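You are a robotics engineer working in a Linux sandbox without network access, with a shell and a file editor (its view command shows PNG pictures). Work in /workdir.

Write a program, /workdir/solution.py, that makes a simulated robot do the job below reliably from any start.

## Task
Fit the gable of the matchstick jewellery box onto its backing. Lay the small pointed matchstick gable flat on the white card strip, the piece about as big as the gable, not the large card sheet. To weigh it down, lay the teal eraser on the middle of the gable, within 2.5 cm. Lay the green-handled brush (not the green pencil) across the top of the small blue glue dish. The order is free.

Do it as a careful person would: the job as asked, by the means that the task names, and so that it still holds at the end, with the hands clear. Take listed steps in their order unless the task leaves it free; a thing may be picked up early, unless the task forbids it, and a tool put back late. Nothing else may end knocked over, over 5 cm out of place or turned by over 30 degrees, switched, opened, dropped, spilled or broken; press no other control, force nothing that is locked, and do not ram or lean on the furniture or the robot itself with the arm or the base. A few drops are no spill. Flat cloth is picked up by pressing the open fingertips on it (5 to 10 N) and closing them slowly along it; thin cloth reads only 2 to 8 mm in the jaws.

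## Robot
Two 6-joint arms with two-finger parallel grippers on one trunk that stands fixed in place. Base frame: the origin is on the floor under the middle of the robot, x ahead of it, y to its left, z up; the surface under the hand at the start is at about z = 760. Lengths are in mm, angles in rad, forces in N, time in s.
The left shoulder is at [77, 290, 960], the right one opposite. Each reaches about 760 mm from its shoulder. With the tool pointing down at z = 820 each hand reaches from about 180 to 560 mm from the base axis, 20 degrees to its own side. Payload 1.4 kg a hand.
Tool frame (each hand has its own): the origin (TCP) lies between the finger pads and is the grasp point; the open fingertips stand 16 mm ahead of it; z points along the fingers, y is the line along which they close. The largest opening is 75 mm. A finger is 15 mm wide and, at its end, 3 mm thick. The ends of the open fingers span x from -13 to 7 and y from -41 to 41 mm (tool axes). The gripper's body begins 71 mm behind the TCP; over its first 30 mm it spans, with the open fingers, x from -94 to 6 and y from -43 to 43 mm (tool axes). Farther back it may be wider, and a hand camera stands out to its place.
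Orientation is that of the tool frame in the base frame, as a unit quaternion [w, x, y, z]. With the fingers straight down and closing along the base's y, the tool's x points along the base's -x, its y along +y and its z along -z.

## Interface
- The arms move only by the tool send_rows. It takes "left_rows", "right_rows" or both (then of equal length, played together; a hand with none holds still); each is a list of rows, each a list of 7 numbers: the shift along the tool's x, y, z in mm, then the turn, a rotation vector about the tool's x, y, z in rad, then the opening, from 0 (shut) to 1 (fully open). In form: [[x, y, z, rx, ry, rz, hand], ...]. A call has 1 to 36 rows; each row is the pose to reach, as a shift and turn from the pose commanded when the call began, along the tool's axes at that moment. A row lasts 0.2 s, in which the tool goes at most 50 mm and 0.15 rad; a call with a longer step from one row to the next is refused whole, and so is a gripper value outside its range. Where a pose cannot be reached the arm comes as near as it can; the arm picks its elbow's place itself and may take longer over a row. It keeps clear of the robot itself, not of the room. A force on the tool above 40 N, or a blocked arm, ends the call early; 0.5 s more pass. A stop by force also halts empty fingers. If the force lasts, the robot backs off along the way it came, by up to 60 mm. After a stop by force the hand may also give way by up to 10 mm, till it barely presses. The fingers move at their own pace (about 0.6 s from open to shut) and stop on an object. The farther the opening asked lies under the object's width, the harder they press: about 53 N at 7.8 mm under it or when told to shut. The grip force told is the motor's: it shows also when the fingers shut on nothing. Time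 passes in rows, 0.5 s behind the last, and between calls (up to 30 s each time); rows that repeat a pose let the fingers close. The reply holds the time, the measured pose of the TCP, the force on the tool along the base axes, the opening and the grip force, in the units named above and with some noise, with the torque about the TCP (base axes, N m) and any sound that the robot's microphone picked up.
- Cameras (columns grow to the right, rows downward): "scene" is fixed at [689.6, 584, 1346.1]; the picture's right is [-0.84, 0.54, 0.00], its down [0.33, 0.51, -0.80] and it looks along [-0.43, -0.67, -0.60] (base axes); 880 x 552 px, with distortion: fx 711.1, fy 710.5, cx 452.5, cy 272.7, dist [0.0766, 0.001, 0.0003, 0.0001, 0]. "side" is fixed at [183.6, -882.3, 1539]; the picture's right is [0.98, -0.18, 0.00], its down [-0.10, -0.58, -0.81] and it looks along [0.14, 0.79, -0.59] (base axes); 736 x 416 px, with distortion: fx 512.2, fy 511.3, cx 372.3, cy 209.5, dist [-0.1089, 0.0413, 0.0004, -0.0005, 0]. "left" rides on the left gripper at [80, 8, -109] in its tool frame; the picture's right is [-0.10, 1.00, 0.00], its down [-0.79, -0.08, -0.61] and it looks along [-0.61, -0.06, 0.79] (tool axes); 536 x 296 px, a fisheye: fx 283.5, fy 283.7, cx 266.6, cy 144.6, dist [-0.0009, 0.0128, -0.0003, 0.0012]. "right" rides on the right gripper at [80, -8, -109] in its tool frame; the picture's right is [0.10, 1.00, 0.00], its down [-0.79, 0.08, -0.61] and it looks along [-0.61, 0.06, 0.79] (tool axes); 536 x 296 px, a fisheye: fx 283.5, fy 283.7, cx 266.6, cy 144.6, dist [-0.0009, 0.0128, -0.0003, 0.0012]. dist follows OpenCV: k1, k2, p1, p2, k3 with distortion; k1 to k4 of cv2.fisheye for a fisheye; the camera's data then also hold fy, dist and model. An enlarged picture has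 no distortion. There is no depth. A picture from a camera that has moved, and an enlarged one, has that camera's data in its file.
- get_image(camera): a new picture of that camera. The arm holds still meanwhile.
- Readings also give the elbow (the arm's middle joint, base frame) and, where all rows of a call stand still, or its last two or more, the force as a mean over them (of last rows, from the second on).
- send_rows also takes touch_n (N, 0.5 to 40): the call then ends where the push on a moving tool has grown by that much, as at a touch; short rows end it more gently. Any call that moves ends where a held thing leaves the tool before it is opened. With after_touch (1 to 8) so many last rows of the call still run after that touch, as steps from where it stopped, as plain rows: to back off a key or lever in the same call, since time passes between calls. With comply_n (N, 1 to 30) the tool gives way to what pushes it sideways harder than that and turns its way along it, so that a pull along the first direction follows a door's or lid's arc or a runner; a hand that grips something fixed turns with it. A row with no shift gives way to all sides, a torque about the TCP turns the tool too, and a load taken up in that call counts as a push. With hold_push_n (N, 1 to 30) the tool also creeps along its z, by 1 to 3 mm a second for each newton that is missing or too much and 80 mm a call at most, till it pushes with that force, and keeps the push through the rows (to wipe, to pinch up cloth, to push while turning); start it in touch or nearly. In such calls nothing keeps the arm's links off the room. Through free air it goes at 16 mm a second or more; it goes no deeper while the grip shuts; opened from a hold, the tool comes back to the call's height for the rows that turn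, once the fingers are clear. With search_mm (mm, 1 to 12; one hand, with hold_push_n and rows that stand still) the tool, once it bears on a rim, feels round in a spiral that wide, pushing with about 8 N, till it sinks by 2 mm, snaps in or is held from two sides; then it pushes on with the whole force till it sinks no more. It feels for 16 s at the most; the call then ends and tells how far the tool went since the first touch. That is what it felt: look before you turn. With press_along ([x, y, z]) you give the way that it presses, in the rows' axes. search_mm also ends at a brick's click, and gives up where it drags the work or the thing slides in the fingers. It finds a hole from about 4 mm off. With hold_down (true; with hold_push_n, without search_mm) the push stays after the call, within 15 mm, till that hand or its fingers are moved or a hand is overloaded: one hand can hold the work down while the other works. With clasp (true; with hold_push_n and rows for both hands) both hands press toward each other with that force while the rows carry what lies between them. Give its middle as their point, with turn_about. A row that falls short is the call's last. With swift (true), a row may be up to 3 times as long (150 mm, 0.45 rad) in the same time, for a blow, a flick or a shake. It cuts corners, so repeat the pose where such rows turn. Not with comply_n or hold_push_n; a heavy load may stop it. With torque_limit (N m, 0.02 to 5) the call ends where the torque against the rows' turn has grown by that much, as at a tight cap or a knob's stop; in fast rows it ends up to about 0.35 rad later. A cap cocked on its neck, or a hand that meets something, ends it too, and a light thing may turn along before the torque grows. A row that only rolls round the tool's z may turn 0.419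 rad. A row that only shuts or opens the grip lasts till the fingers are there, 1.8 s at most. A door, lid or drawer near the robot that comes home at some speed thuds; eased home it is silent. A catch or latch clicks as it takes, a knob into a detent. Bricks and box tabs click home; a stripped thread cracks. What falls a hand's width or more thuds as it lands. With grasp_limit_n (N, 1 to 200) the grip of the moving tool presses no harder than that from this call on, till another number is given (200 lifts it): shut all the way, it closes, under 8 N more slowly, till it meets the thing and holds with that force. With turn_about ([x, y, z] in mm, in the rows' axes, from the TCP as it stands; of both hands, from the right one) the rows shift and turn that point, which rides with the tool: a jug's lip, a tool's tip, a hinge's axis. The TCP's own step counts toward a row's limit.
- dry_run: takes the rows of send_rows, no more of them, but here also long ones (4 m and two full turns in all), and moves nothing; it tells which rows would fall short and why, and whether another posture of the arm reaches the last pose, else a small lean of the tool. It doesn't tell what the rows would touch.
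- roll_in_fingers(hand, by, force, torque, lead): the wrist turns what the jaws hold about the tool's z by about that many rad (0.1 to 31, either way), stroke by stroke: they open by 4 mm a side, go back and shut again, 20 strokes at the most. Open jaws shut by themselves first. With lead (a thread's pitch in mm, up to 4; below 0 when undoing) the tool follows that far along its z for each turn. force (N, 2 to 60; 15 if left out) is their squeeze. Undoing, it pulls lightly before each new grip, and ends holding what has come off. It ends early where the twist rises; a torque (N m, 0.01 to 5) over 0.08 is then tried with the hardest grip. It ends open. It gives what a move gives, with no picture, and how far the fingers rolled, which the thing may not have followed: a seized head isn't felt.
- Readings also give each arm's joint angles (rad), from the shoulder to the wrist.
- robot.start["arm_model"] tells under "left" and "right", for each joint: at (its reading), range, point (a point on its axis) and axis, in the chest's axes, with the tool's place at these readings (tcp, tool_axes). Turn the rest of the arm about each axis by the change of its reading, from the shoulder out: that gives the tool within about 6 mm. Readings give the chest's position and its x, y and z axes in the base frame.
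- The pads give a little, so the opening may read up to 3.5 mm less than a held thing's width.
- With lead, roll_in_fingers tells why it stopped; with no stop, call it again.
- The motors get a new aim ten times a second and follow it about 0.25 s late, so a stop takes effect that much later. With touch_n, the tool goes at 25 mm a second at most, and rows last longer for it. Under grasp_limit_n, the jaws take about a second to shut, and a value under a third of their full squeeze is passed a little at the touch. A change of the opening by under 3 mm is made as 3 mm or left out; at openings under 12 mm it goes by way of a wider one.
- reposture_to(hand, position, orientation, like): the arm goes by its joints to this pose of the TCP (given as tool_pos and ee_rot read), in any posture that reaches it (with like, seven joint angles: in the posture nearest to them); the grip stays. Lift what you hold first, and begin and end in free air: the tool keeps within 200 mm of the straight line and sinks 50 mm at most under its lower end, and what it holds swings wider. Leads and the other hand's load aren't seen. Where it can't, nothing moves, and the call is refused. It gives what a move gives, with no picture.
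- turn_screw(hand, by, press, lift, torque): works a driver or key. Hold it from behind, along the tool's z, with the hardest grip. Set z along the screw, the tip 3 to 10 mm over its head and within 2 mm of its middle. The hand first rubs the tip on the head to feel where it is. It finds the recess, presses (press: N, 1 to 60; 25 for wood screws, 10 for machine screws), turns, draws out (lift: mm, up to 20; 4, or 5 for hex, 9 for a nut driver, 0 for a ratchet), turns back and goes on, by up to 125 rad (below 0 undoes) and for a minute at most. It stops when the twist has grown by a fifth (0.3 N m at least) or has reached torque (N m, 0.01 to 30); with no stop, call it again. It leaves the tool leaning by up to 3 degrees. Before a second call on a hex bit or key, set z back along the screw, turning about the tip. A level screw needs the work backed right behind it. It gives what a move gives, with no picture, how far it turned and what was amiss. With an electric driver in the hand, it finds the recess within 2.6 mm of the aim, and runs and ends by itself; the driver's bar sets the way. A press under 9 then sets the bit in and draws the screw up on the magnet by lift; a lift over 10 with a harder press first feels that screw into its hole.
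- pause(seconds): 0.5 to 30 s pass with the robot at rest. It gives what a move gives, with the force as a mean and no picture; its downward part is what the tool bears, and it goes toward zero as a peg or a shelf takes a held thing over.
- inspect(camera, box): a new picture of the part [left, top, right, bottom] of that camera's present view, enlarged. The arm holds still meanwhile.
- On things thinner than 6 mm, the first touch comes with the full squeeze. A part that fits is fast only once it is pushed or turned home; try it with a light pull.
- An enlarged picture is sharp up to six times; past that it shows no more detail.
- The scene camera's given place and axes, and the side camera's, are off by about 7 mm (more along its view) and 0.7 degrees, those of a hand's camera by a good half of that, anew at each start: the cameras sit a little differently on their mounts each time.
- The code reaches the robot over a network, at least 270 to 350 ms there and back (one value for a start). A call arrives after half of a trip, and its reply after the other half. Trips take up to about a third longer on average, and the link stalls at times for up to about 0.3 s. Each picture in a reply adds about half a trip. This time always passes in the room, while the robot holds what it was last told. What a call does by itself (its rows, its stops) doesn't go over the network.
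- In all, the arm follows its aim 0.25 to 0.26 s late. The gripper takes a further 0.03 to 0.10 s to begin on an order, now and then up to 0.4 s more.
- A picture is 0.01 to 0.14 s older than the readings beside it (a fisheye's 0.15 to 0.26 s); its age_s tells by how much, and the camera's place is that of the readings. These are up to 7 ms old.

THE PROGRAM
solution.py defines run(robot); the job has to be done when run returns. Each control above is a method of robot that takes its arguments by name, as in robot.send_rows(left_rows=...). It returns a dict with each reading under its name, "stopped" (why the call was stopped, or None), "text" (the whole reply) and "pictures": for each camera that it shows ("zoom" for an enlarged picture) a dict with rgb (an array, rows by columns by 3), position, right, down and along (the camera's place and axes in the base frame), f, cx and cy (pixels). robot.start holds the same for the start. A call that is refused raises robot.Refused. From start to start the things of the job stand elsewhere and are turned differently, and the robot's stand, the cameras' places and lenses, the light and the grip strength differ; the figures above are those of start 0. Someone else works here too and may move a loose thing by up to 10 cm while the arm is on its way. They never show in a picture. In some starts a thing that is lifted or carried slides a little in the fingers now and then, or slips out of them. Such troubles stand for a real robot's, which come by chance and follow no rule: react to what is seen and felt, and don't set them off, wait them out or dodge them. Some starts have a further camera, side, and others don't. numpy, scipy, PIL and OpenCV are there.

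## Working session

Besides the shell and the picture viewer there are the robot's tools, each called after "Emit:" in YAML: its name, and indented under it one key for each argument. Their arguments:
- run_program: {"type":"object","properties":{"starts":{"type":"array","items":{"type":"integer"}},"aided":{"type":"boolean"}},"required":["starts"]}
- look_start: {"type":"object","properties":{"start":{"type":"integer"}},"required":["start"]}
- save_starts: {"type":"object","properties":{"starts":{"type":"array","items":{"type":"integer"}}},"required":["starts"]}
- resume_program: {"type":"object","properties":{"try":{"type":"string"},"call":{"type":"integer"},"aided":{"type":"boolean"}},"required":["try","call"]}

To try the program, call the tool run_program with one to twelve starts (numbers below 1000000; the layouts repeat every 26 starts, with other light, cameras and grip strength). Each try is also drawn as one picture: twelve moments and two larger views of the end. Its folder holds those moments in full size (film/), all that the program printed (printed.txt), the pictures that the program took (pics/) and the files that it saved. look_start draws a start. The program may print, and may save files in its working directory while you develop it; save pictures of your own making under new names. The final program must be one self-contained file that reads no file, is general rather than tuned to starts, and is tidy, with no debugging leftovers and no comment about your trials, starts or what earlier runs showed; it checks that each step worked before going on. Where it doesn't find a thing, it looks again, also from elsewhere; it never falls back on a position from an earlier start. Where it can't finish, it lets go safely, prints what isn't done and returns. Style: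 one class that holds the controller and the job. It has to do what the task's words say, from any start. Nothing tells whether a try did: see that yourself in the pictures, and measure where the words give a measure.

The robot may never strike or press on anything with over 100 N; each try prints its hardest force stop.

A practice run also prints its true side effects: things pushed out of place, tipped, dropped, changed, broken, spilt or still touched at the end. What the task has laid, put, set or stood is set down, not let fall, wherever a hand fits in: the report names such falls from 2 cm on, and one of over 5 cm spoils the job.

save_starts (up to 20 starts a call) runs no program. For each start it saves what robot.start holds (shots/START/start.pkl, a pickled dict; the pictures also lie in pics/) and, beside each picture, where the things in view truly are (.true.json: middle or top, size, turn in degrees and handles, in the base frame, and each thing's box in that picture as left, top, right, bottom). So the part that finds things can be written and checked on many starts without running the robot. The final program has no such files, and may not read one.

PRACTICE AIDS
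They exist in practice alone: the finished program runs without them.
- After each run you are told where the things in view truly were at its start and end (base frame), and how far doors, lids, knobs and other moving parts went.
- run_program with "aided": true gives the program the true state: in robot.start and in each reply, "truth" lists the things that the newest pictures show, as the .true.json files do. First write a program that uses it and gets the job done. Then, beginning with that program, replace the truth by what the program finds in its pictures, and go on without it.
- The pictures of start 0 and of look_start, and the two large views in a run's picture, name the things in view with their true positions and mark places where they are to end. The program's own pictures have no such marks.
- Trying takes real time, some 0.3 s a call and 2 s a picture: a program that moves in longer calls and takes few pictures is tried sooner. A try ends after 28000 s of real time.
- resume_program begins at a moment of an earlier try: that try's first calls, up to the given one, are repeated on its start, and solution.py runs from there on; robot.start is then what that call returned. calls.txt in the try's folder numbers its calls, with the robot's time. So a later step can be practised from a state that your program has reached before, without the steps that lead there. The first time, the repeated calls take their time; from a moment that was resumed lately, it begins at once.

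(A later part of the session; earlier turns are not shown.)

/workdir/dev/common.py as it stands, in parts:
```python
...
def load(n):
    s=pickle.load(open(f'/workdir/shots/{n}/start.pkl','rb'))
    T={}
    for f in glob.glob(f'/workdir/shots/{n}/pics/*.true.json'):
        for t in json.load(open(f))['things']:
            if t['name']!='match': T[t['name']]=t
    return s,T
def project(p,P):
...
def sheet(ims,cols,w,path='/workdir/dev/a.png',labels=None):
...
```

View /workdir/dev/a.png

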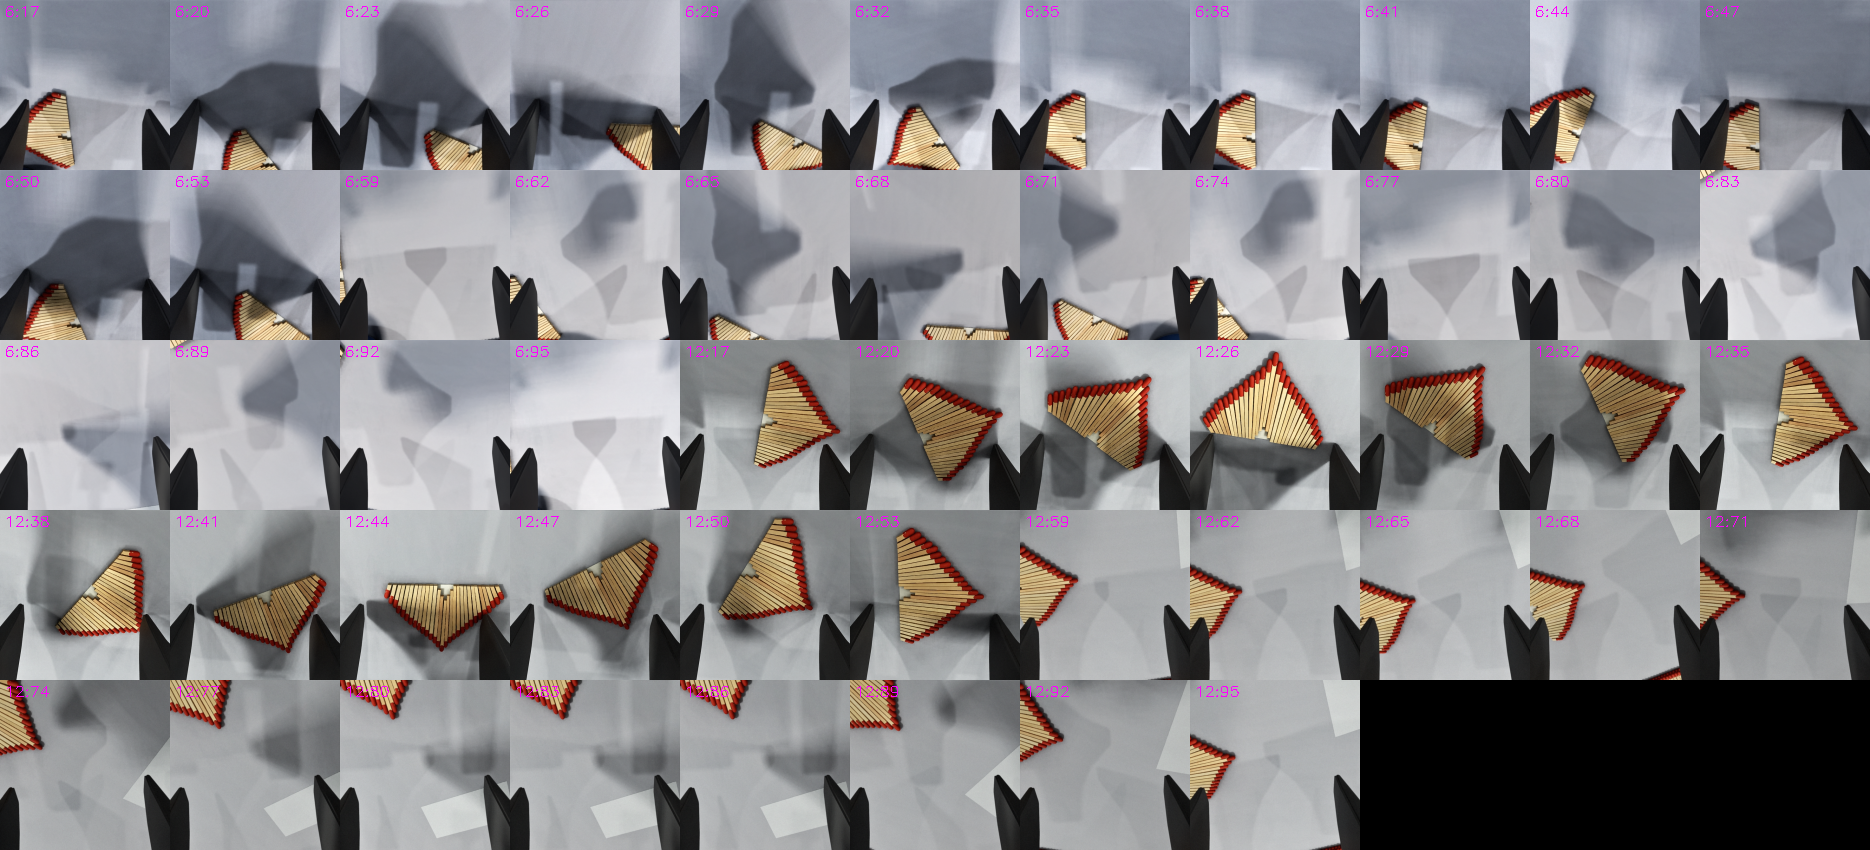

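```bash
cd /workdir/dev; cat > gfit.py <<'E'
from common import *
from scipy.spatial.transform import Rotation as Rot
from scipy.optimize import least_squares
from scipy import ndimage as ndi
px=np.array([(748,93),(768,97),(783,104),(800,112),(818,120),(831,132),(847,140),(863,150),(878,162),(897,170),(912,181),(930,190),(945,201),(966,209),(987,216),(970,233),(955,249),(946,266),(933,283),(926,298),(912,313),(907,329),(897,343),(888,359),(877,376),(865,390),(850,402),(836,417),(820,431)],float)
b0,b1=np.array([722,105.]),np.array([792,435.])
f=lambda p:np.stack([p[...,0],-p[...,1]],-1)*0.2
H=f(px);b0=f(b0);b1=f(b1); ey=(b0-b1)/np.linalg.norm(b0-b1); ex=np.array([ey[1],-ey[0]]); o=(b0+b1)/2
H0=np.stack([(H-o)@ex,(H-o)@ey],1)
def redness(rgb):
    a=rgb.astype(np.float32)+8
    q=(a[...,0]-a[...,1])/(a[...,0]+a[...,1])-0.5*np.maximum(a[...,1]-a[...,2],0)/(a[...,1]+a[...,2])
    return np.clip((q-0.12)/0.3,0,1)
RES=0.25
gx,gy=np.meshgrid(np.arange(-6,56,RES),np.arange(-44,44,RES))
def template(H,shape,blur=0.4):
    r,l,fan=shape
    d=np.full(gx.shape,9.)
    for h in H:
        u=h-np.array([-fan,0]);u/=np.linalg.norm(u)
        a=(gx-h[0])*u[0]+(gy-h[1])*u[1]; b=-(gx-h[0])*u[1]+(gy-h[1])*u[0]
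        d=np.minimum(d,np.hypot(np.maximum(abs(a)-l,0),b)-r)
    return ndi.gaussian_filter(np.clip(0.5-d/RES,0,1),blur/RES)
def warp(p,img,pose,z=0):
    # pose: gable frame in base frame as read (rotvec,trans)
    P=Rot.from_rotvec(pose[:3]).apply(np.stack([gx.ravel(),gy.ravel(),np.full(gx.size,z)],1))+pose[3:]
    uv=project(p,P).reshape(*gx.shape,2).astype(np.float32)
    return cv2.remap(img,uv[...,0],uv[...,1],cv2.INTER_LINEAR)
def init(p):
    a=p['rgb'].astype(float); m=((a[...,0]-a[...,2])/(a.sum(2)+30)>0.08).astype(np.float32)
    xs=np.arange(200,650.);ys=np.arange(-300,300.)
    X,Y=np.meshgrid(xs,ys); uv=project(p,np.dstack([X,Y,X*0+761.5])).astype(np.float32)
    M=cv2.remap(m,uv[...,0],uv[...,1],1)>0.5; R=cv2.remap(redness(p['rgb']),uv[...,0],uv[...,1],1)>0.5
    lab,n=ndi.label(ndi.binary_closing(M,iterations=2)); M=lab==1+np.argmax(np.bincount(lab.ravel())[1:]); R&=M
    c=np.array([X[M].mean(),Y[M].mean()]); r=np.array([X[R].mean(),Y[R].mean()]); u=(r-c)/np.linalg.norm(r-c)
    return np.array([0,0,np.arctan2(u[1],u[0]),*(c-18*u),761.5])
def fit(p,pose,H,shape,blurs=(4,2,1,0.4)):
    red=redness(p['rgb'])
    for b in blurs:
        T=template(H,shape,b); st=max(1,int(b/RES/1.5)); p0=pose.copy()
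        def res(d): return (ndi.gaussian_filter(warp(p,red,p0+d*[.02,.02,.02,1,1,1]),b/RES)-T)[::st,::st].ravel()
        d=np.zeros(6)
        for it in range(12):
            r=res(d);J=np.stack([(res(d+e*.15)-res(d-e*.15))/.3 for e in np.eye(6)],1)
            s=-np.linalg.solve(J.T@J+np.eye(6)*(0.02 if b>1.5 else 1e-4),J.T@r); d+=s
            if abs(s).max()<0.01: break
        pose=p0+d*[.02,.02,.02,1,1,1]
    return pose,np.sqrt(np.mean(res(d)**2))
if __name__=='__main__':
    L=pickle.load(open('../runs/005_start12/log.pkl','rb'))
    V=[(L[i][1]['pictures']['zoom'],L[i-2][1]) for i in range(17,54,3)]
    shape=(1.6,1.3,45); ims=[];poses=[]
    for p,r in V:
        pose,e=fit(p,init(p),H0,shape); poses.append(pose)
        n=Rot.from_rotvec(pose[:3]).apply([0,0,1]); print(np.degrees(n[:2]).round(2),pose[3:].round(1),round(e,4),r['right_joint angles'])
        im=warp(p,p['rgb'],pose); im[cv2.Canny((template(H0,shape,0.2)>0.5).astype(np.uint8)*255,50,100)>0]=(0,0,255); ims.append(im)
    ims.append((np.mean([warp(p,redness(p['rgb']),q) for (p,r),q in zip(V,poses)],0)*255).astype(np.uint8))
    sheet(ims,7,270); pickle.dump(poses,open('poses.pkl','wb')); print(H0.round(1).tolist())
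E
time python3 gfit.py
```

```text
[2.67 0.66] [440.7 -72.6 757.4] 0.063 [0.483, 1.045, 0.0, 1.031, 1.054, 1.571, 0.482]
[1.92 1.58] [441.2 -74.7 757.5] 0.0749 [0.452, 0.998, 0.0, 1.159, 1.0, 1.562, 0.962]
[0.73 1.56] [439.7 -74.4 755.5] 0.0793 [0.433, 0.895, 0.0, 1.358, 0.897, 1.566, 1.47]
[-0.42  1.03] [437.2 -72.5 754.9] 0.076 [0.435, 0.801, 0.0, 1.536, 0.815, 1.56, 1.997]
[0.53 1.17] [439.  -74.7 754.8] 0.0785 [0.428, 0.874, 0.0, 1.363, 0.901, 1.569, 1.477]
[2.18 1.69] [439.  -72.7 756.7] 0.0732 [0.44, 0.976, 0.0, 1.175, 0.988, 1.569, 0.976]
[3.03 0.81] [440.6 -72.8 757.7] 0.0624 [0.483, 1.07, 0.0, 0.991, 1.079, 1.569, 0.496]
[ 1.47 -0.49] [443.  -70.7 755. ] 0.0771 [0.534, 1.103, 0.0, 0.929, 1.107, 1.569, 0.021]
[ 1.42 -1.16] [441.7 -70.1 754.1] 0.0608 [0.588, 1.087, 0.0, 0.974, 1.08, 1.569, -0.452]
[ 1.18 -1.33] [437.  -79.8 753.1] 0.0619 [0.627, 1.005, 0.0, 1.134, 1.005, 1.567, -0.93]
[ 2.09 -0.81] [439.  -84.2 754. ] 0.0631 [0.595, 1.072, 0.0, 0.988, 1.077, 1.567, -0.464]
[1.92 0.03] [438.7 -86.4 755.6] 0.0595 [0.543, 1.101, 0.0, 0.929, 1.105, 1.567, 0.005]
[2.5  1.53] [436.8 -88.  757.9] 0.0678 [0.492, 1.087, 0.0, 0.988, 1.084, 1.56, 0.476]
[[5.6, 35.0], [9.3, 33.4], [12.0, 31.4], [15.0, 29.1], [18.2, 26.8], [20.2, 23.9], [23.0, 21.7], [25.7, 19.1], [28.2, 16.1], [31.5, 13.8], [34.0, 11.0], [37.2, 8.5], [39.6, 5.7], [43.4, 3.3], [47.2, 1.0], [43.2, -1.6], [39.6, -4.1], [37.1, -7.1], [33.9, -9.8], [31.9, -12.5], [28.5, -14.8], [26.9, -17.8], [24.4, -20.1], [21.9, -22.8], [19.1, -25.7], [16.1, -28.0], [12.7, -29.7], [9.4, -32.0], [5.6, -34.1]]
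real	0m51.333s
user	1m40.785s
sys	0m0.355s
```

View /workdir/dev/a.png

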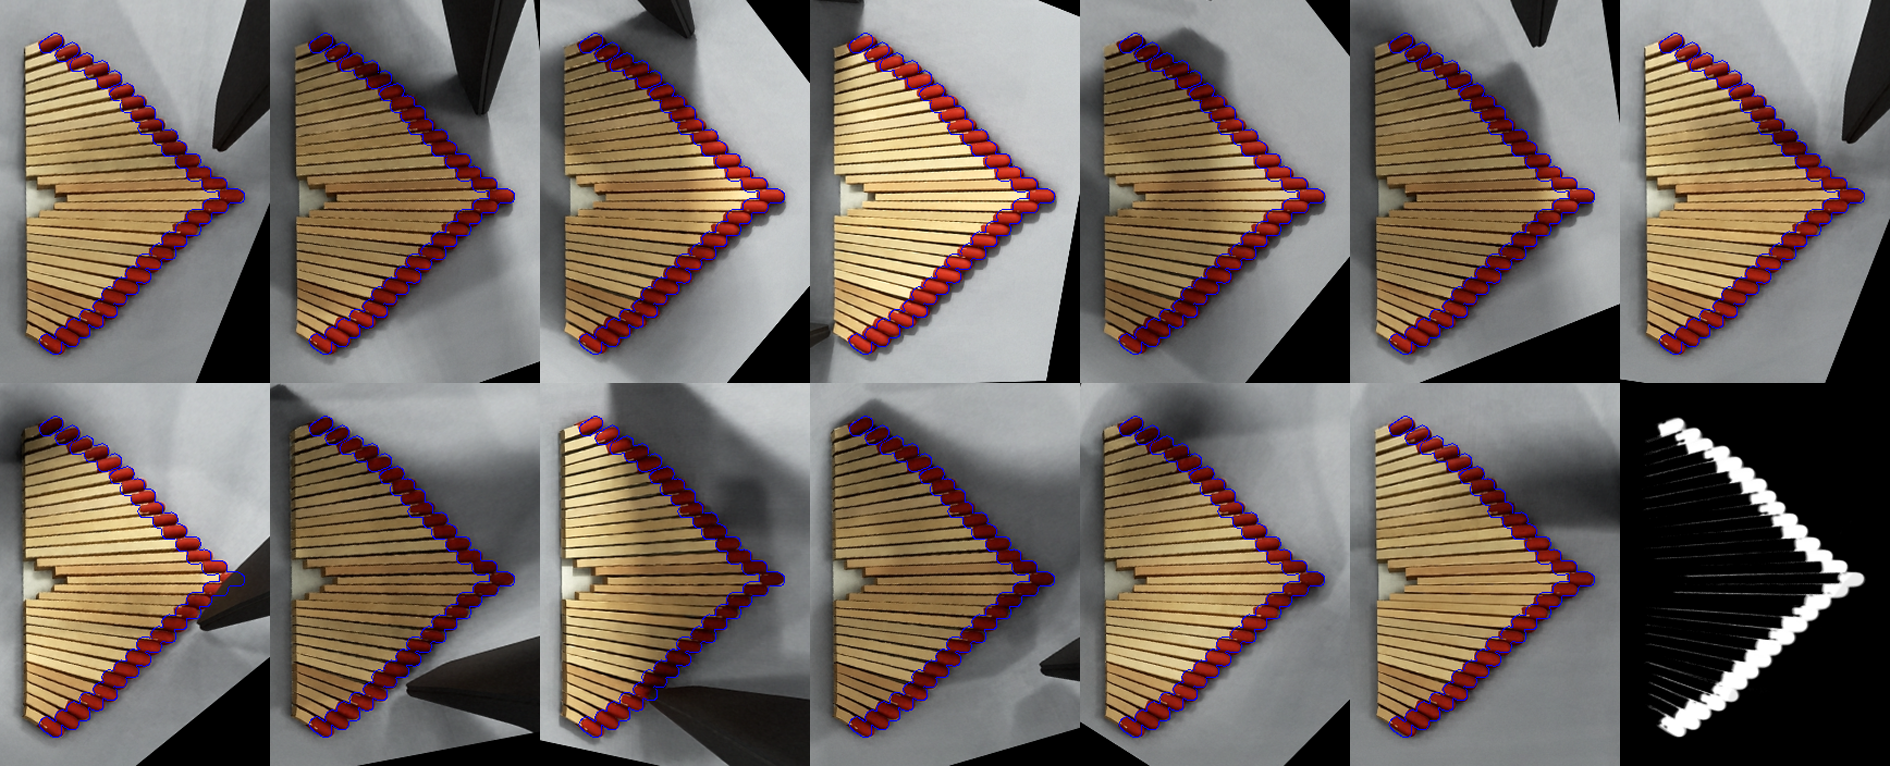

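```bash
cd /workdir/dev; cat > base2.py <<'E'
import numpy as np, pickle, cv2
from scipy.spatial.transform import Rotation as Rot
from scipy import ndimage as ndi
DOWN=np.diag([-1.,1,-1])
def project(p,P):
    d=np.asarray(P,float)-p['position']
    x=d@p['right'];y=d@p['down'];z=d@p['along']
    fy=p.get('fy',p['f']); k=p.get('dist'); m=p.get('model')
    if m=='fisheye':
        r=np.hypot(x,y);th=np.arctan2(r,z);t2=th*th
        s=th*(1+t2*(k[0]+t2*(k[1]+t2*(k[2]+t2*k[3]))))/np.maximum(r,1e-9)
        a,b=x*s,y*s
    else:
        a,b=x/z,y/z
        if k is not None:
            r2=a*a+b*b;g=1+r2*(k[0]+r2*(k[1]+r2*k[4]))
            a,b=a*g+2*k[2]*a*b+k[3]*(r2+2*a*a),b*g+k[2]*(r2+2*b*b)+2*k[3]*a*b
    return np.stack([p['cx']+p['f']*a,p['cy']+fy*b],-1)
def attitude(ang): return Rot.from_euler('ZYX',[ang[0],-ang[1],ang[2]],degrees=True).as_matrix()@DOWN
class X:
    def __init__(s,robot):
        s.r=robot; s.last=robot.start; s.log=[('start',robot.start)]; s.model=robot.start['arm_model']
        s.g={'left':1,'right':1}; s.T={}; s.rec('start',robot.start)
    def rec(s,tag,r):
        if 'left_tool_pos' in r: s.last=r
        for t in r.get('truth',[]): s.T[t['name']]=t
        s.log.append((tag,dict(r,state=s.last if r is not s.last else None)))
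        for k in r:
            if 'out of reach' in k: print(tag,r[k])
        if r.get('stopped'): print(tag,'STOP',r['stopped'])
        return r
    def pose(s,h):
        q=s.last[h+'_ee_rot']; return np.array(s.last[h+'_tool_pos']),Rot.from_quat([*q[1:],q[0]]).as_matrix()
    def bearing(s,h,p):
        a=np.array(s.model[h]['point'][0]); return np.degrees(np.arctan2(p[1]-a[1],p[0]-a[0]))
    def angles(s,h):
        p,R=s.pose(h); a=Rot.from_matrix(R@DOWN).as_euler('ZYX',degrees=True)*[1,-1,1]
        b=s.bearing(h,p); a[0]=b+(a[0]-b+180)%360-180; return a
    def fk(s,h,q):
        m=s.model[h]; R=np.eye(3); t=np.array(s.r.start['chest position'],float); ax=[];pt=[]
        for j,v in zip((0,1,3,4,5,6),q):
            a=np.array(m['axis'][j]);a/=np.linalg.norm(a);c=np.array(m['point'][j]); ax.append(R@a);pt.append(R@c+t)
            Q=cv2.Rodrigues(a*(v-m['at'][j]))[0]; t=t+R@(c-Q@c); R=R@Q
        p=R@m['tcp']+t; ax=np.array(ax)
        return p,R@np.array(m['tool_axes']).T,np.vstack([np.cross(ax,p-np.array(pt)).T/200,ax.T])
    def margin(s,h,p,ang):
        m=s.model[h]; rg=np.array(m['range'])[[0,1,3,4,5,6]]; sg=np.sign(m['axis'][0][2]); b=s.bearing(h,p); G=attitude(ang)
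        q=np.array([sg*np.radians(b),.8,1.3,1.04,1.57,sg*np.radians(b-ang[0])])
        for it in range(30):
            c,R,J=s.fk(h,q); e=np.r_[(p-c)/200,cv2.Rodrigues(G@R.T)[0].ravel()]
            if np.linalg.norm(e)<2e-3: return min((q-rg[:,0]).min(),(rg[:,1]-q).min(),(q[2]-0.25)/3),q
            d=np.linalg.solve(J.T@J+1e-4*np.eye(6),J.T@e); q=q+d*min(1,0.4/abs(d).max())
        return -1,q
    def go(s,h,p,ang,g=None,step=30,hold=1,tag='go',**kw):
        if g is not None: s.g[h]=g
        p0,R0=s.pose(h); a0=s.angles(h); p=np.array(p,float); ang=np.array(ang,float)
        n=int(max(1,np.ceil(np.linalg.norm(p-p0)/step),np.ceil(np.linalg.norm(ang-a0)/7)))
        if n>22:
            s.go(h,(p+p0)/2,(ang+a0)/2,g,step,0,tag,**kw); return s.go(h,p,ang,g,step,hold,tag,**kw)
        rows=[[*map(float,R0.T@(p-p0)*f),*map(float,Rot.from_matrix(R0.T@attitude(a0+(ang-a0)*f)).as_rotvec()),s.g[h]] for f in np.arange(1,n+1)/n]; rows+=[rows[-1]]*hold
        return s.rec(tag+':'+h,s.r.send_rows(**{h+'_rows':rows},**kw))
    def settle(s,h,p,ang,tol=1.5,n=6,**kw):
        for i in range(n):
            s.go(h,p,ang,**kw); e=np.array(p)-s.pose(h)[0]; ea=np.array(ang)-s.angles(h)
            if np.linalg.norm(e)<tol and abs(ea[1:]).max()<0.4 and abs(ea[0])<1.5: break
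        print('settle',i+1,e.round(1),ea.round(2))
    def pic(s,c): return s.rec('pic:'+c,s.r.get_image(camera=c))['pictures'][c]
    def zoom(s,c,box,tag='zoom'): return s.rec(tag+':'+c,s.r.inspect(camera=c,box=[int(b) for b in box]))['pictures']['zoom']
    def save(s): pickle.dump(s.log,open('log.pkl','wb'))
E
cd /workdir; (cat dev/base2.py; cat <<'E'
def run(robot):
    x=X(robot)
    for h in('left','right'): x.zoom(h,[170,60,370,170],'tips')
    x.go('left',[300,340,950],[0,0,0]); x.go('right',[300,-340,950],[0,0,0])
    for h in('right','left'):
        sg=1 if h=='right' else -1
        g=np.array(x.T['matchstick gable']['centre']); b=x.bearing(h,g)
        if x.margin(h,np.array([g[0],g[1],860]),[b+70,0,0])[0]<0.03: continue
        x.go(h,[g[0],g[1],860],[b+70,0,0]); x.pic(h); x.pic('scene')
        for yaw in (105,70,35,0,-35,-70,-105):
            g=np.array(x.T['matchstick gable']['centre']); p=np.array([g[0],g[1],805]); ang=[b+yaw,0,0]
            if x.margin(h,p,ang)[0]<0.03: print('skip',h,yaw); continue
            x.settle(h,p,ang,tol=3,n=3); x.pic(h); x.zoom(h,[180,10,356,186],'gable')
        x.go(h,[g[0],g[1],850],x.angles(h))
        x.go(h,[300,-340*sg,950],[0,0,0])
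    sc=robot.start['pictures']['scene']
    p=np.array([480,150,900]); d=sc['position']-p
    x.go('left',p,[np.degrees(np.arctan2(d[1],d[0]))*0-90,0,0]); x.go('left',p,[-90,0,50]); u,v=project(sc,p); x.zoom('scene',[u-74,v-46,u+74,v+46],'finger')
    x.go('left',p,[-90,0,50],g=0,hold=4); x.zoom('scene',[u-74,v-46,u+74,v+46],'finger')
    x.save()
E
) > solution.py; cd dev; python3 -c "
from common import *
import base2
class R: pass
r=R(); r.start=load(0)[0]; x=base2.X(r)
for h in('left','right'):
  print(x.margin(h,x.pose(h)[0],x.angles(h)),r.start[h+'_joint angles'])
  for yaw in(-90,0,90): print(h,yaw,x.margin(h,np.array([400,0,800.]),[yaw,0,0]))
print(base2.attitude([-90,0,50]))
"
```

```text
(np.float64(0.11557366476508735), array([0.53204334, 0.25899551, 1.45003156, 1.42031634, 1.56177605,
       0.53215134])) [0.532, 0.258, 0.0, 1.447, 1.422, 1.564, 0.532]
left -90 (np.float64(0.2799052899643913), array([ 0.79111938,  0.98527903,  1.08971587,  1.06661881,  1.57079309,
       -0.77962739]))
left 0 (np.float64(0.26858104955699663), array([0.66307536, 1.00309394, 1.05574315, 1.08277646, 1.57079633,
       0.66312735]))
left 90 (np.float64(-0.15648578079111486), array([0.64512701, 0.75019136, 1.52567459, 0.86576068, 1.57079594,
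       2.21597578]))
(np.float64(0.2952661948227835), array([0.39139635, 0.39459398, 1.49350186, 1.24062381, 1.5761809 ,
       0.38947845])) [0.393, 0.396, 0.0, 1.491, 1.243, 1.576, 0.389]
right -90 (np.float64(-0.1567358644417185), array([0.64531133, 0.75038622, 1.52530936, 0.86594884, 1.57090166,
       2.21622586]))
right 0 (np.float64(0.26856877117287575), array([0.66318403, 1.00305869, 1.05570631, 1.08287786, 1.57085635,
       0.6633018 ]))
right 90 (np.float64(0.2798157349833624), array([ 0.79110935,  0.98536868,  1.0894472 ,  1.0668708 ,  1.57086083,
       -0.77957164]))
[[-1.66533454e-16  6.42787610e-01  7.66044443e-01]
 [ 1.00000000e+00  1.66533454e-16  5.55111512e-17]
 [-5.55111512e-17  7.66044443e-01 -6.42787610e-01]]
```

Emit:
run_program:
  starts: [6,15,24,9]
  aided: true

```text
start 6: the program ran to its end; ended at 56 s after 39 calls; force stops 0; side effects: none; picture: runs/006_start6/film.png
truly, at the start (base frame, mm): matchstick gable middle [447.0, 41.0, 762.0], turned -91.0 degrees; card strip middle [400.0, 150.0, 760.0], its own corners [[364.0, 164.0, 760.0], [369.0, 127.0, 760.0], [436.0, 135.0, 760.0], [432.0, 172.0, 760.0]], 100% lying open; eraser middle [442.0, 310.0, 766.0], turned -90.0 degrees; glue brush middle [318.0, -94.0, 764.0], turned 112.0 degrees; glue dish middle [553.0, -39.0, 773.0], turned 90.0 degrees; match middle [516.0, 351.0, 761.0], turned -66.0 degrees; match middle [530.0, 340.0, 761.0], turned -71.0 degrees; match middle [526.0, 356.0, 764.0], turned 33.0 degrees; varnish brush middle [602.0, -294.0, 766.0], turned -4.0 degrees; match middle [556.0, 324.0, 761.0], turned -43.0 degrees; long matchstick panel middle [588.0, 112.0, 763.0], turned -90.0 degrees; match middle [521.0, 386.0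, 761.0], turned -92.0 degrees; match middle [536.0, 368.0, 761.0], turned 113.0 degrees; match middle [536.0, 373.0, 764.0], turned 7.0 degrees; paint brush middle [596.0, -343.0, 765.0], turned 7.0 degrees; match middle [574.0, 340.0, 761.0], turned 106.0 degrees
truly, at the end (base frame, mm): matchstick gable middle [447.0, 41.0, 762.0], turned -91.0 degrees; card strip middle [400.0, 150.0, 760.0], its own corners [[364.0, 164.0, 760.0], [369.0, 127.0, 760.0], [436.0, 135.0, 760.0], [432.0, 172.0, 760.0]], 100% lying open; eraser middle [442.0, 310.0, 766.0], turned -90.0 degrees; glue brush middle [318.0, -94.0, 764.0], turned 112.0 degrees; glue dish middle [553.0, -39.0, 773.0], turned 90.0 degrees; long matchstick panel middle [588.0, 112.0, 763.0], turned -90.0 degrees; match middle [556.0, 324.0, 761.0], turned -43.0 degrees; match middle [530.0, 340.0, 761.0], turned -71.0 degrees; tweezers middle [632.0, 313.0, 764.0], turned 93.0 degrees; match middle [516.0, 351.0, 761.0], turned -66.0 degrees; match middle [587.0, 324.0, 761.0], turned -114.0 degrees; match middle [526.0, 356.0, 764.0], turned 33.0 degrees; match middle [574.0, 340.0, 761.0], turned 106.0 degrees; tweezer leg middle [636.0, 301.0, 763.0], turned to -0.0 degrees (shut 0.0, open 4.0); match middle [578.0, 347.0, 764.0], turned 84.0 degrees; match middle [536.0, 368.0, 761.0], turned 113.0 degrees
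truly, parts that move: tweezer leg turns from 0 (shut) to 4 (open) degrees: -0 at the start, -0 to -0 on the way, -0 at the end
settle 2 [ 0.7 -0.4  1.2] [-0.24  0.03 -0.16]
settle 2 [-0.3 -0.5 -0.3] [-0.01  0.07  0.22]
settle 1 [-0.7  0.4  0.3] [-0.05  0.11 -0.12]
settle 1 [0.1 0.5 1.2] [0.03 0.   0.  ]
settle 3 [-2.   1.6 -3.3] [ 0.18 -0.92 -0.49]
settle 1 [ 0.3 -0.7 -0.3] [-0.4   0.05  0.25]
settle 1 [-0.3  0.9 -0.4] [-0.12  0.19  0.17]

start 15: the program ran to its end; ended at 94 s after 69 calls; force stops 0; side effects: none; picture: runs/006_start15/film.png
truly, at the start (base frame, mm): matchstick gable middle [347.0, -39.0, 762.0], turned 34.0 degrees; card strip middle [400.0, 100.0, 760.0], its own corners [[364.0, 114.0, 760.0], [368.0, 78.0, 760.0], [436.0, 86.0, 760.0], [432.0, 122.0, 760.0]], 100% lying open; eraser middle [480.0, 249.0, 766.0], turned -90.0 degrees; glue brush middle [330.0, -100.0, 764.0], turned 5.0 degrees; glue dish middle [515.0, -112.0, 773.0], turned -179.0 degrees; long matchstick panel middle [588.0, 62.0, 763.0], turned -90.0 degrees; match middle [516.0, 301.0, 761.0], turned -66.0 degrees; match middle [530.0, 290.0, 761.0], turned -71.0 degrees; match middle [526.0, 306.0, 764.0], turned 33.0 degrees; match middle [556.0, 274.0, 761.0], turned -43.0 degrees; varnish brush middle [602.0, -344.0, 766.0], turned -4.0 degrees; match middle [536.0, 319.0, 761.0], turned 113.0 degrees; match middle [536.0, 323.0, 764.0], turned 7.0 degrees; match middle [521.0, 336.0, 761.0], turned -92.0 degrees; match middle [574.0, 290.0, 761.0], turned 106.0 degrees; match middle [587.0, 274.0, 761.0], turned -114.0 degrees
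truly, at the end (base frame, mm): matchstick gable middle [347.0, -39.0, 762.0], turned 34.0 degrees; card strip middle [400.0, 100.0, 760.0], its own corners [[364.0, 114.0, 760.0], [368.0, 78.0, 760.0], [436.0, 86.0, 760.0], [432.0, 122.0, 760.0]], 100% lying open; eraser middle [480.0, 249.0, 766.0], turned -90.0 degrees; glue brush middle [330.0, -100.0, 764.0], turned 5.0 degrees; glue dish middle [515.0, -112.0, 773.0], turned -179.0 degrees; match middle [556.0, 274.0, 761.0], turned -43.0 degrees; long matchstick panel middle [588.0, 62.0, 763.0], turned -90.0 degrees; match middle [530.0, 290.0, 761.0], turned -71.0 degrees; match middle [516.0, 301.0, 761.0], turned -66.0 degrees; match middle [526.0, 306.0, 764.0], turned 33.0 degrees; match middle [587.0, 274.0, 761.0], turned -114.0 degrees; match middle [574.0, 290.0, 761.0], turned 106.0 degrees; tweezers middle [632.0, 263.0, 764.0], turned 93.0 degrees; match middle [578.0, 297.0, 764.0], turned 84.0 degrees; match middle [536.0, 319.0, 761.0], turned 113.0 degrees; match middle [536.0, 323.0, 764.0], turned 7.0 degrees
settle 2 [ 0.1 -1.1  0.2] [ 0.06 -0.11 -0.03]
settle 1 [2.5 0.1 1.3] [-1.23  0.25  0.03]
settle 1 [-0.9 -0.3 -0.4] [0.04 0.05 0.25]
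settle 1 [ 0.6  1.4 -0.3] [0.45 0.3  0.13]
settle 2 [ 0.4 -0.3  0.4] [0.29 0.   0.  ]
settle 1 [ 0.  -0.2 -1.2] [ 0.05  0.05 -0.22]
settle 1 [ 0.2 -0.8  1.2] [-0.04 -0.02  0.26]
settle 2 [-0.2  0.4  1.3] [-0.19 -0.1   0.05]
settle 2 [-0.3 -0.5 -0.6] [0.1  0.02 0.11]
settle 1 [ 0.2  0.3 -0.1] [-0.04  0.26 -0.2 ]
settle 1 [ 0.4 -0.3  0.5] [0.15 0.31 0.14]
settle 3 [ 0.7 -0.7 -2.6] [-0.02 -0.08 -0.08]
settle 2 [-0.3  0.3  1.8] [0.09 0.11 0.2 ]
settle 1 [-0.9 -0.1 -2.3] [-0.29  0.    0.  ]

start 24: the program ran to its end; ended at 84 s after 60 calls; force stops 0; side effects: none; picture: runs/006_start24/film.png
truly, at the start (base frame, mm): matchstick gable middle [293.0, 46.0, 762.0], turned 84.0 degrees; card strip middle [400.0, 100.0, 760.0], its own corners [[364.0, 114.0, 760.0], [368.0, 78.0, 760.0], [436.0, 86.0, 760.0], [432.0, 122.0, 760.0]], 100% lying open; eraser middle [387.0, 250.0, 766.0], turned -90.0 degrees; glue brush middle [360.0, -123.0, 764.0], turned -128.0 degrees; glue dish middle [582.0, -135.0, 773.0], turned -109.0 degrees; match middle [516.0, 301.0, 761.0], turned -66.0 degrees; match middle [526.0, 306.0, 764.0], turned 33.0 degrees; match middle [587.0, 274.0, 761.0], turned -114.0 degrees; match middle [516.0, 376.0, 761.0], turned -88.0 degrees; match middle [536.0, 365.0, 764.0], turned 65.0 degrees; match middle [535.0, 374.0, 764.0], turned 65.0 degrees; long matchstick panel middle [588.0, 62.0, 763.0], turned -90.0 degrees; tweezers middle [632.0, 263.0, 764.0], turned 93.0 degrees; tweezer leg middle [636.0, 251.0, 763.0], turned to -0.0 degrees (shut 0.0, open 4.0); matchbox middle [545.0, 445.0, 767.0], turned 8.0 degrees; blue matchbox tray middle [545.0, 445.0, 764.0], slid to 0.0 (shut 0.0, open 40.0)
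truly, at the end (base frame, mm): matchstick gable middle [295.0, 136.0, 762.0], turned 86.0 degrees; card strip middle [400.0, 100.0, 760.0], its own corners [[364.0, 114.0, 760.0], [368.0, 78.0, 760.0], [436.0, 86.0, 760.0], [432.0, 122.0, 760.0]], 100% lying open; eraser middle [387.0, 250.0, 766.0], turned -90.0 degrees; glue brush middle [360.0, -123.0, 764.0], turned -128.0 degrees; glue dish middle [582.0, -135.0, 773.0], turned -109.0 degrees; long matchstick panel middle [588.0, 62.0, 763.0], turned -90.0 degrees; match middle [556.0, 274.0, 761.0], turned -43.0 degrees; match middle [530.0, 290.0, 761.0], turned -71.0 degrees; match middle [516.0, 301.0, 761.0], turned -66.0 degrees; match middle [526.0, 306.0, 764.0], turned 33.0 degrees; match middle [574.0, 290.0, 761.0], turned 106.0 degrees; tweezers middle [632.0, 263.0, 764.0], turned 93.0 degrees; match middle [536.0, 319.0, 761.0], turned 113.0 degrees; match middle [536.0, 323.0, 764.0], turned 7.0 degrees; tweezer leg middle [636.0, 251.0, 763.0], turned to -0.0 degrees (shut 0.0, open 4.0); match middle [582.0, 322.0, 764.0], turned -4.0 degrees
truly, parts that move: tweezer leg turns from 0 (shut) to 4 (open) degrees: -0 at the start, -0 to -0 on the way, -0 at the end; blue matchbox tray slides from 0 (shut) to 40 (open) mm: 0 at the start, 0 to 0 on the way, 0 at the end; green matchbox tray slides from 0 (shut) to 40 (open) mm: 0 at the start, 0 to 0 on the way, 0 at the end
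settle 1 [-1.2 -0.9  0.2] [ 0.04 -0.09 -0.13]
settle 2 [0.9 0.1 0.4] [-0.37 -0.1  -0.05]
skip right 35
skip right 0
skip right -35
go:right row 5 (row 5: the arm can't take that pose from this posture; short by 2.0 mm and 0.122 rad)
go:right row 1 (row 1: the arm can't take that pose from this posture; short by 2.0 mm and 0.052 rad)
go:right row 2 (row 2: joint 4 at its end (1 is at the shoulder); short by 3.0 mm and 0.122 rad)
settle 3 [6.4 4.1 4.6] [-1.0347e+02  2.4000e-01 -8.0000e-02]
go:right row 2 (row 2: joint 4 at its end (1 is at the shoulder); short by 3.0 mm and 0.052 rad)
go:right row 4 (row 4: joint 4 at its end (1 is at the shoulder); short by 3.0 mm and 0.052 rad)
settle 3 [ 0.4  0.1 -0.4] [ 0.33  0.2  -0.16]
settle 1 [0.4 0.  0.9] [ 0.29 -0.25  0.04]
settle 2 [ 1.1 -0.1  1.4] [ 0.29  0.12 -0.4 ]
settle 2 [-0.6 -0.3 -0.4] [-0.25 -0.11  0.  ]
settle 1 [ 2.2  0.3 -0.5] [0.26 0.22 0.07]
settle 1 [-1.8  0.1  2. ] [-0.27  0.38  0.26]
settle 2 [ 0.6  0.  -0.5] [ 0.3  -0.16 -0.02]
settle 1 [-0.3  0.1  0.3] [-0.41  0.03 -0.25]

start 9: the program ran to its end; ended at 93 s after 68 calls; force stops 0; side effects: none; picture: runs/006_start9/film.png
truly, at the start (base frame, mm): matchstick gable middle [280.0, -32.0, 762.0], turned 94.0 degrees; card strip middle [400.0, 100.0, 760.0], its own corners [[364.0, 114.0, 760.0], [368.0, 78.0, 760.0], [436.0, 86.0, 760.0], [432.0, 122.0, 760.0]], 100% lying open; eraser middle [484.0, 5.0, 766.0], turned -90.0 degrees; glue brush middle [451.0, -115.0, 764.0], turned 10.0 degrees; glue dish middle [536.0, -236.0, 773.0], turned -134.0 degrees; varnish brush middle [602.0, -344.0, 766.0], turned -4.0 degrees; paint brush middle [596.0, -393.0, 765.0], turned 7.0 degrees; long matchstick panel middle [588.0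, 62.0, 763.0], turned -90.0 degrees; match middle [516.0, 301.0, 761.0], turned -66.0 degrees; match middle [530.0, 290.0, 761.0], turned -71.0 degrees; match middle [526.0, 306.0, 764.0], turned 33.0 degrees; match middle [556.0, 274.0, 761.0], turned -43.0 degrees; match middle [536.0, 319.0, 761.0], turned 113.0 degrees; match middle [521.0, 336.0, 761.0], turned -92.0 degrees; match middle [536.0, 323.0, 764.0], turned 7.0 degrees
truly, at the end (base frame, mm): matchstick gable middle [280.0, -32.0, 762.0], turned 94.0 degrees; card strip middle [400.0, 100.0, 760.0], its own corners [[364.0, 114.0, 760.0], [368.0, 78.0, 760.0], [436.0, 86.0, 760.0], [432.0, 122.0, 760.0]], 100% lying open; eraser middle [484.0, 5.0, 766.0], turned -90.0 degrees; glue brush middle [451.0, -115.0, 764.0], turned 10.0 degrees; glue dish middle [536.0, -236.0, 773.0], turned -134.0 degrees; long matchstick panel middle [588.0, 62.0, 763.0], turned -90.0 degrees; match middle [556.0, 274.0, 761.0], turned -43.0 degrees; match middle [530.0, 290.0, 761.0], turned -71.0 degrees; match middle [516.0, 301.0, 761.0], turned -66.0 degrees; match middle [526.0, 306.0, 764.0], turned 33.0 degrees; match middle [587.0, 274.0, 761.0], turned -114.0 degrees; match middle [574.0, 290.0, 761.0], turned 106.0 degrees; tweezers middle [632.0, 263.0, 764.0], turned 93.0 degrees; match middle [578.0, 297.0, 764.0], turned 84.0 degrees; match middle [536.0, 323.0, 764.0], turned 7.0 degrees; tweezer leg middle [636.0, 251.0, 763.0], turned to -0.0 degrees (shut 0.0, open 4.0)
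truly, parts that move: blue matchbox tray slides from 0 (shut) to 40 (open) mm: 0 at the start, 0 to 0 on the way, 0 at the end; tweezer leg turns from 0 (shut) to 4 (open) degrees: -0 at the start, -0 to -0 on the way, -0 at the end
settle 2 [ 0.4 -1.   1.6] [-0.15  0.14 -0.09]
settle 1 [1.9 1.8 1.4] [-0.97  0.32 -0.34]
settle 1 [-0.1  0.  -1.1] [ 0.08 -0.08  0.08]
settle 1 [0.2 0.7 0.1] [-0.21  0.26  0.01]
settle 2 [-1.4 -0.4  1.1] [ 0.33  0.11 -0.02]
settle 1 [ 1.9  0.4 -1.3] [-0.04  0.04 -0.23]
settle 1 [ 0.1  0.1 -0.7] [-0.28  0.05  0.15]
settle 3 [ 1.4 -1.3  2.6] [-0.14 -0.19 -0.42]
settle 2 [-0.8 -0.2 -1.1] [-0.14 -0.21  0.14]
settle 1 [0.1 0.  0.9] [-0.15  0.09  0.13]
settle 1 [ 1.4 -0.1  0.7] [0.35 0.1  0.05]
settle 2 [ 0.3  0.6 -0.2] [ 0.15 -0.    0.16]
settle 1 [-0.8 -0.2  0.7] [-0.06  0.15  0.05]
settle 1 [ 1.1  0.6 -0.7] [-0.22 -0.13 -0.09]
```

```bash
cd /workdir/dev; python3 -c "
from common import *
ims=[]
for n in (6,15):
  L=pickle.load(open(f'../runs/006_start{n}/log.pkl','rb'))
  ims+=[r['pictures']['zoom']['rgb'] for t,r in L if t=='finger:scene']
  for t,r in L:
    if t=='finger:scene':
        p=r['pictures']['zoom']; d=np.array(r['state']['left_tool_pos'])-p['position']; print(p['f']/(d@p['along']),project(p,r['state']['left_tool_pos']))
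for n in (24,9):
  L=pickle.load(open(f'../runs/006_start{n}/log.pkl','rb'))
  ims+=[r['pictures']['zoom']['rgb'] for t,r in L if t.startswith('tips')]
print([i.shape for i in ims])
ims=[(255*(i/255.)**0.6).astype(np.uint8) for i in ims]
sheet([ims[1],ims[3],ims[4],ims[7]],2,880)
"
```

```text
6.139120067618264 [439.17280246 308.54797915]
6.184165494499715 [445.24058824 277.79186197]
5.390167293325015 [438.62393908 306.09738948]
5.451294818531172 [438.76349925 276.44583164]
[(548, 880, 3), (548, 880, 3), (548, 880, 3), (548, 880, 3), (536, 536, 3), (536, 536, 3), (536, 536, 3), (536, 536, 3)]
```

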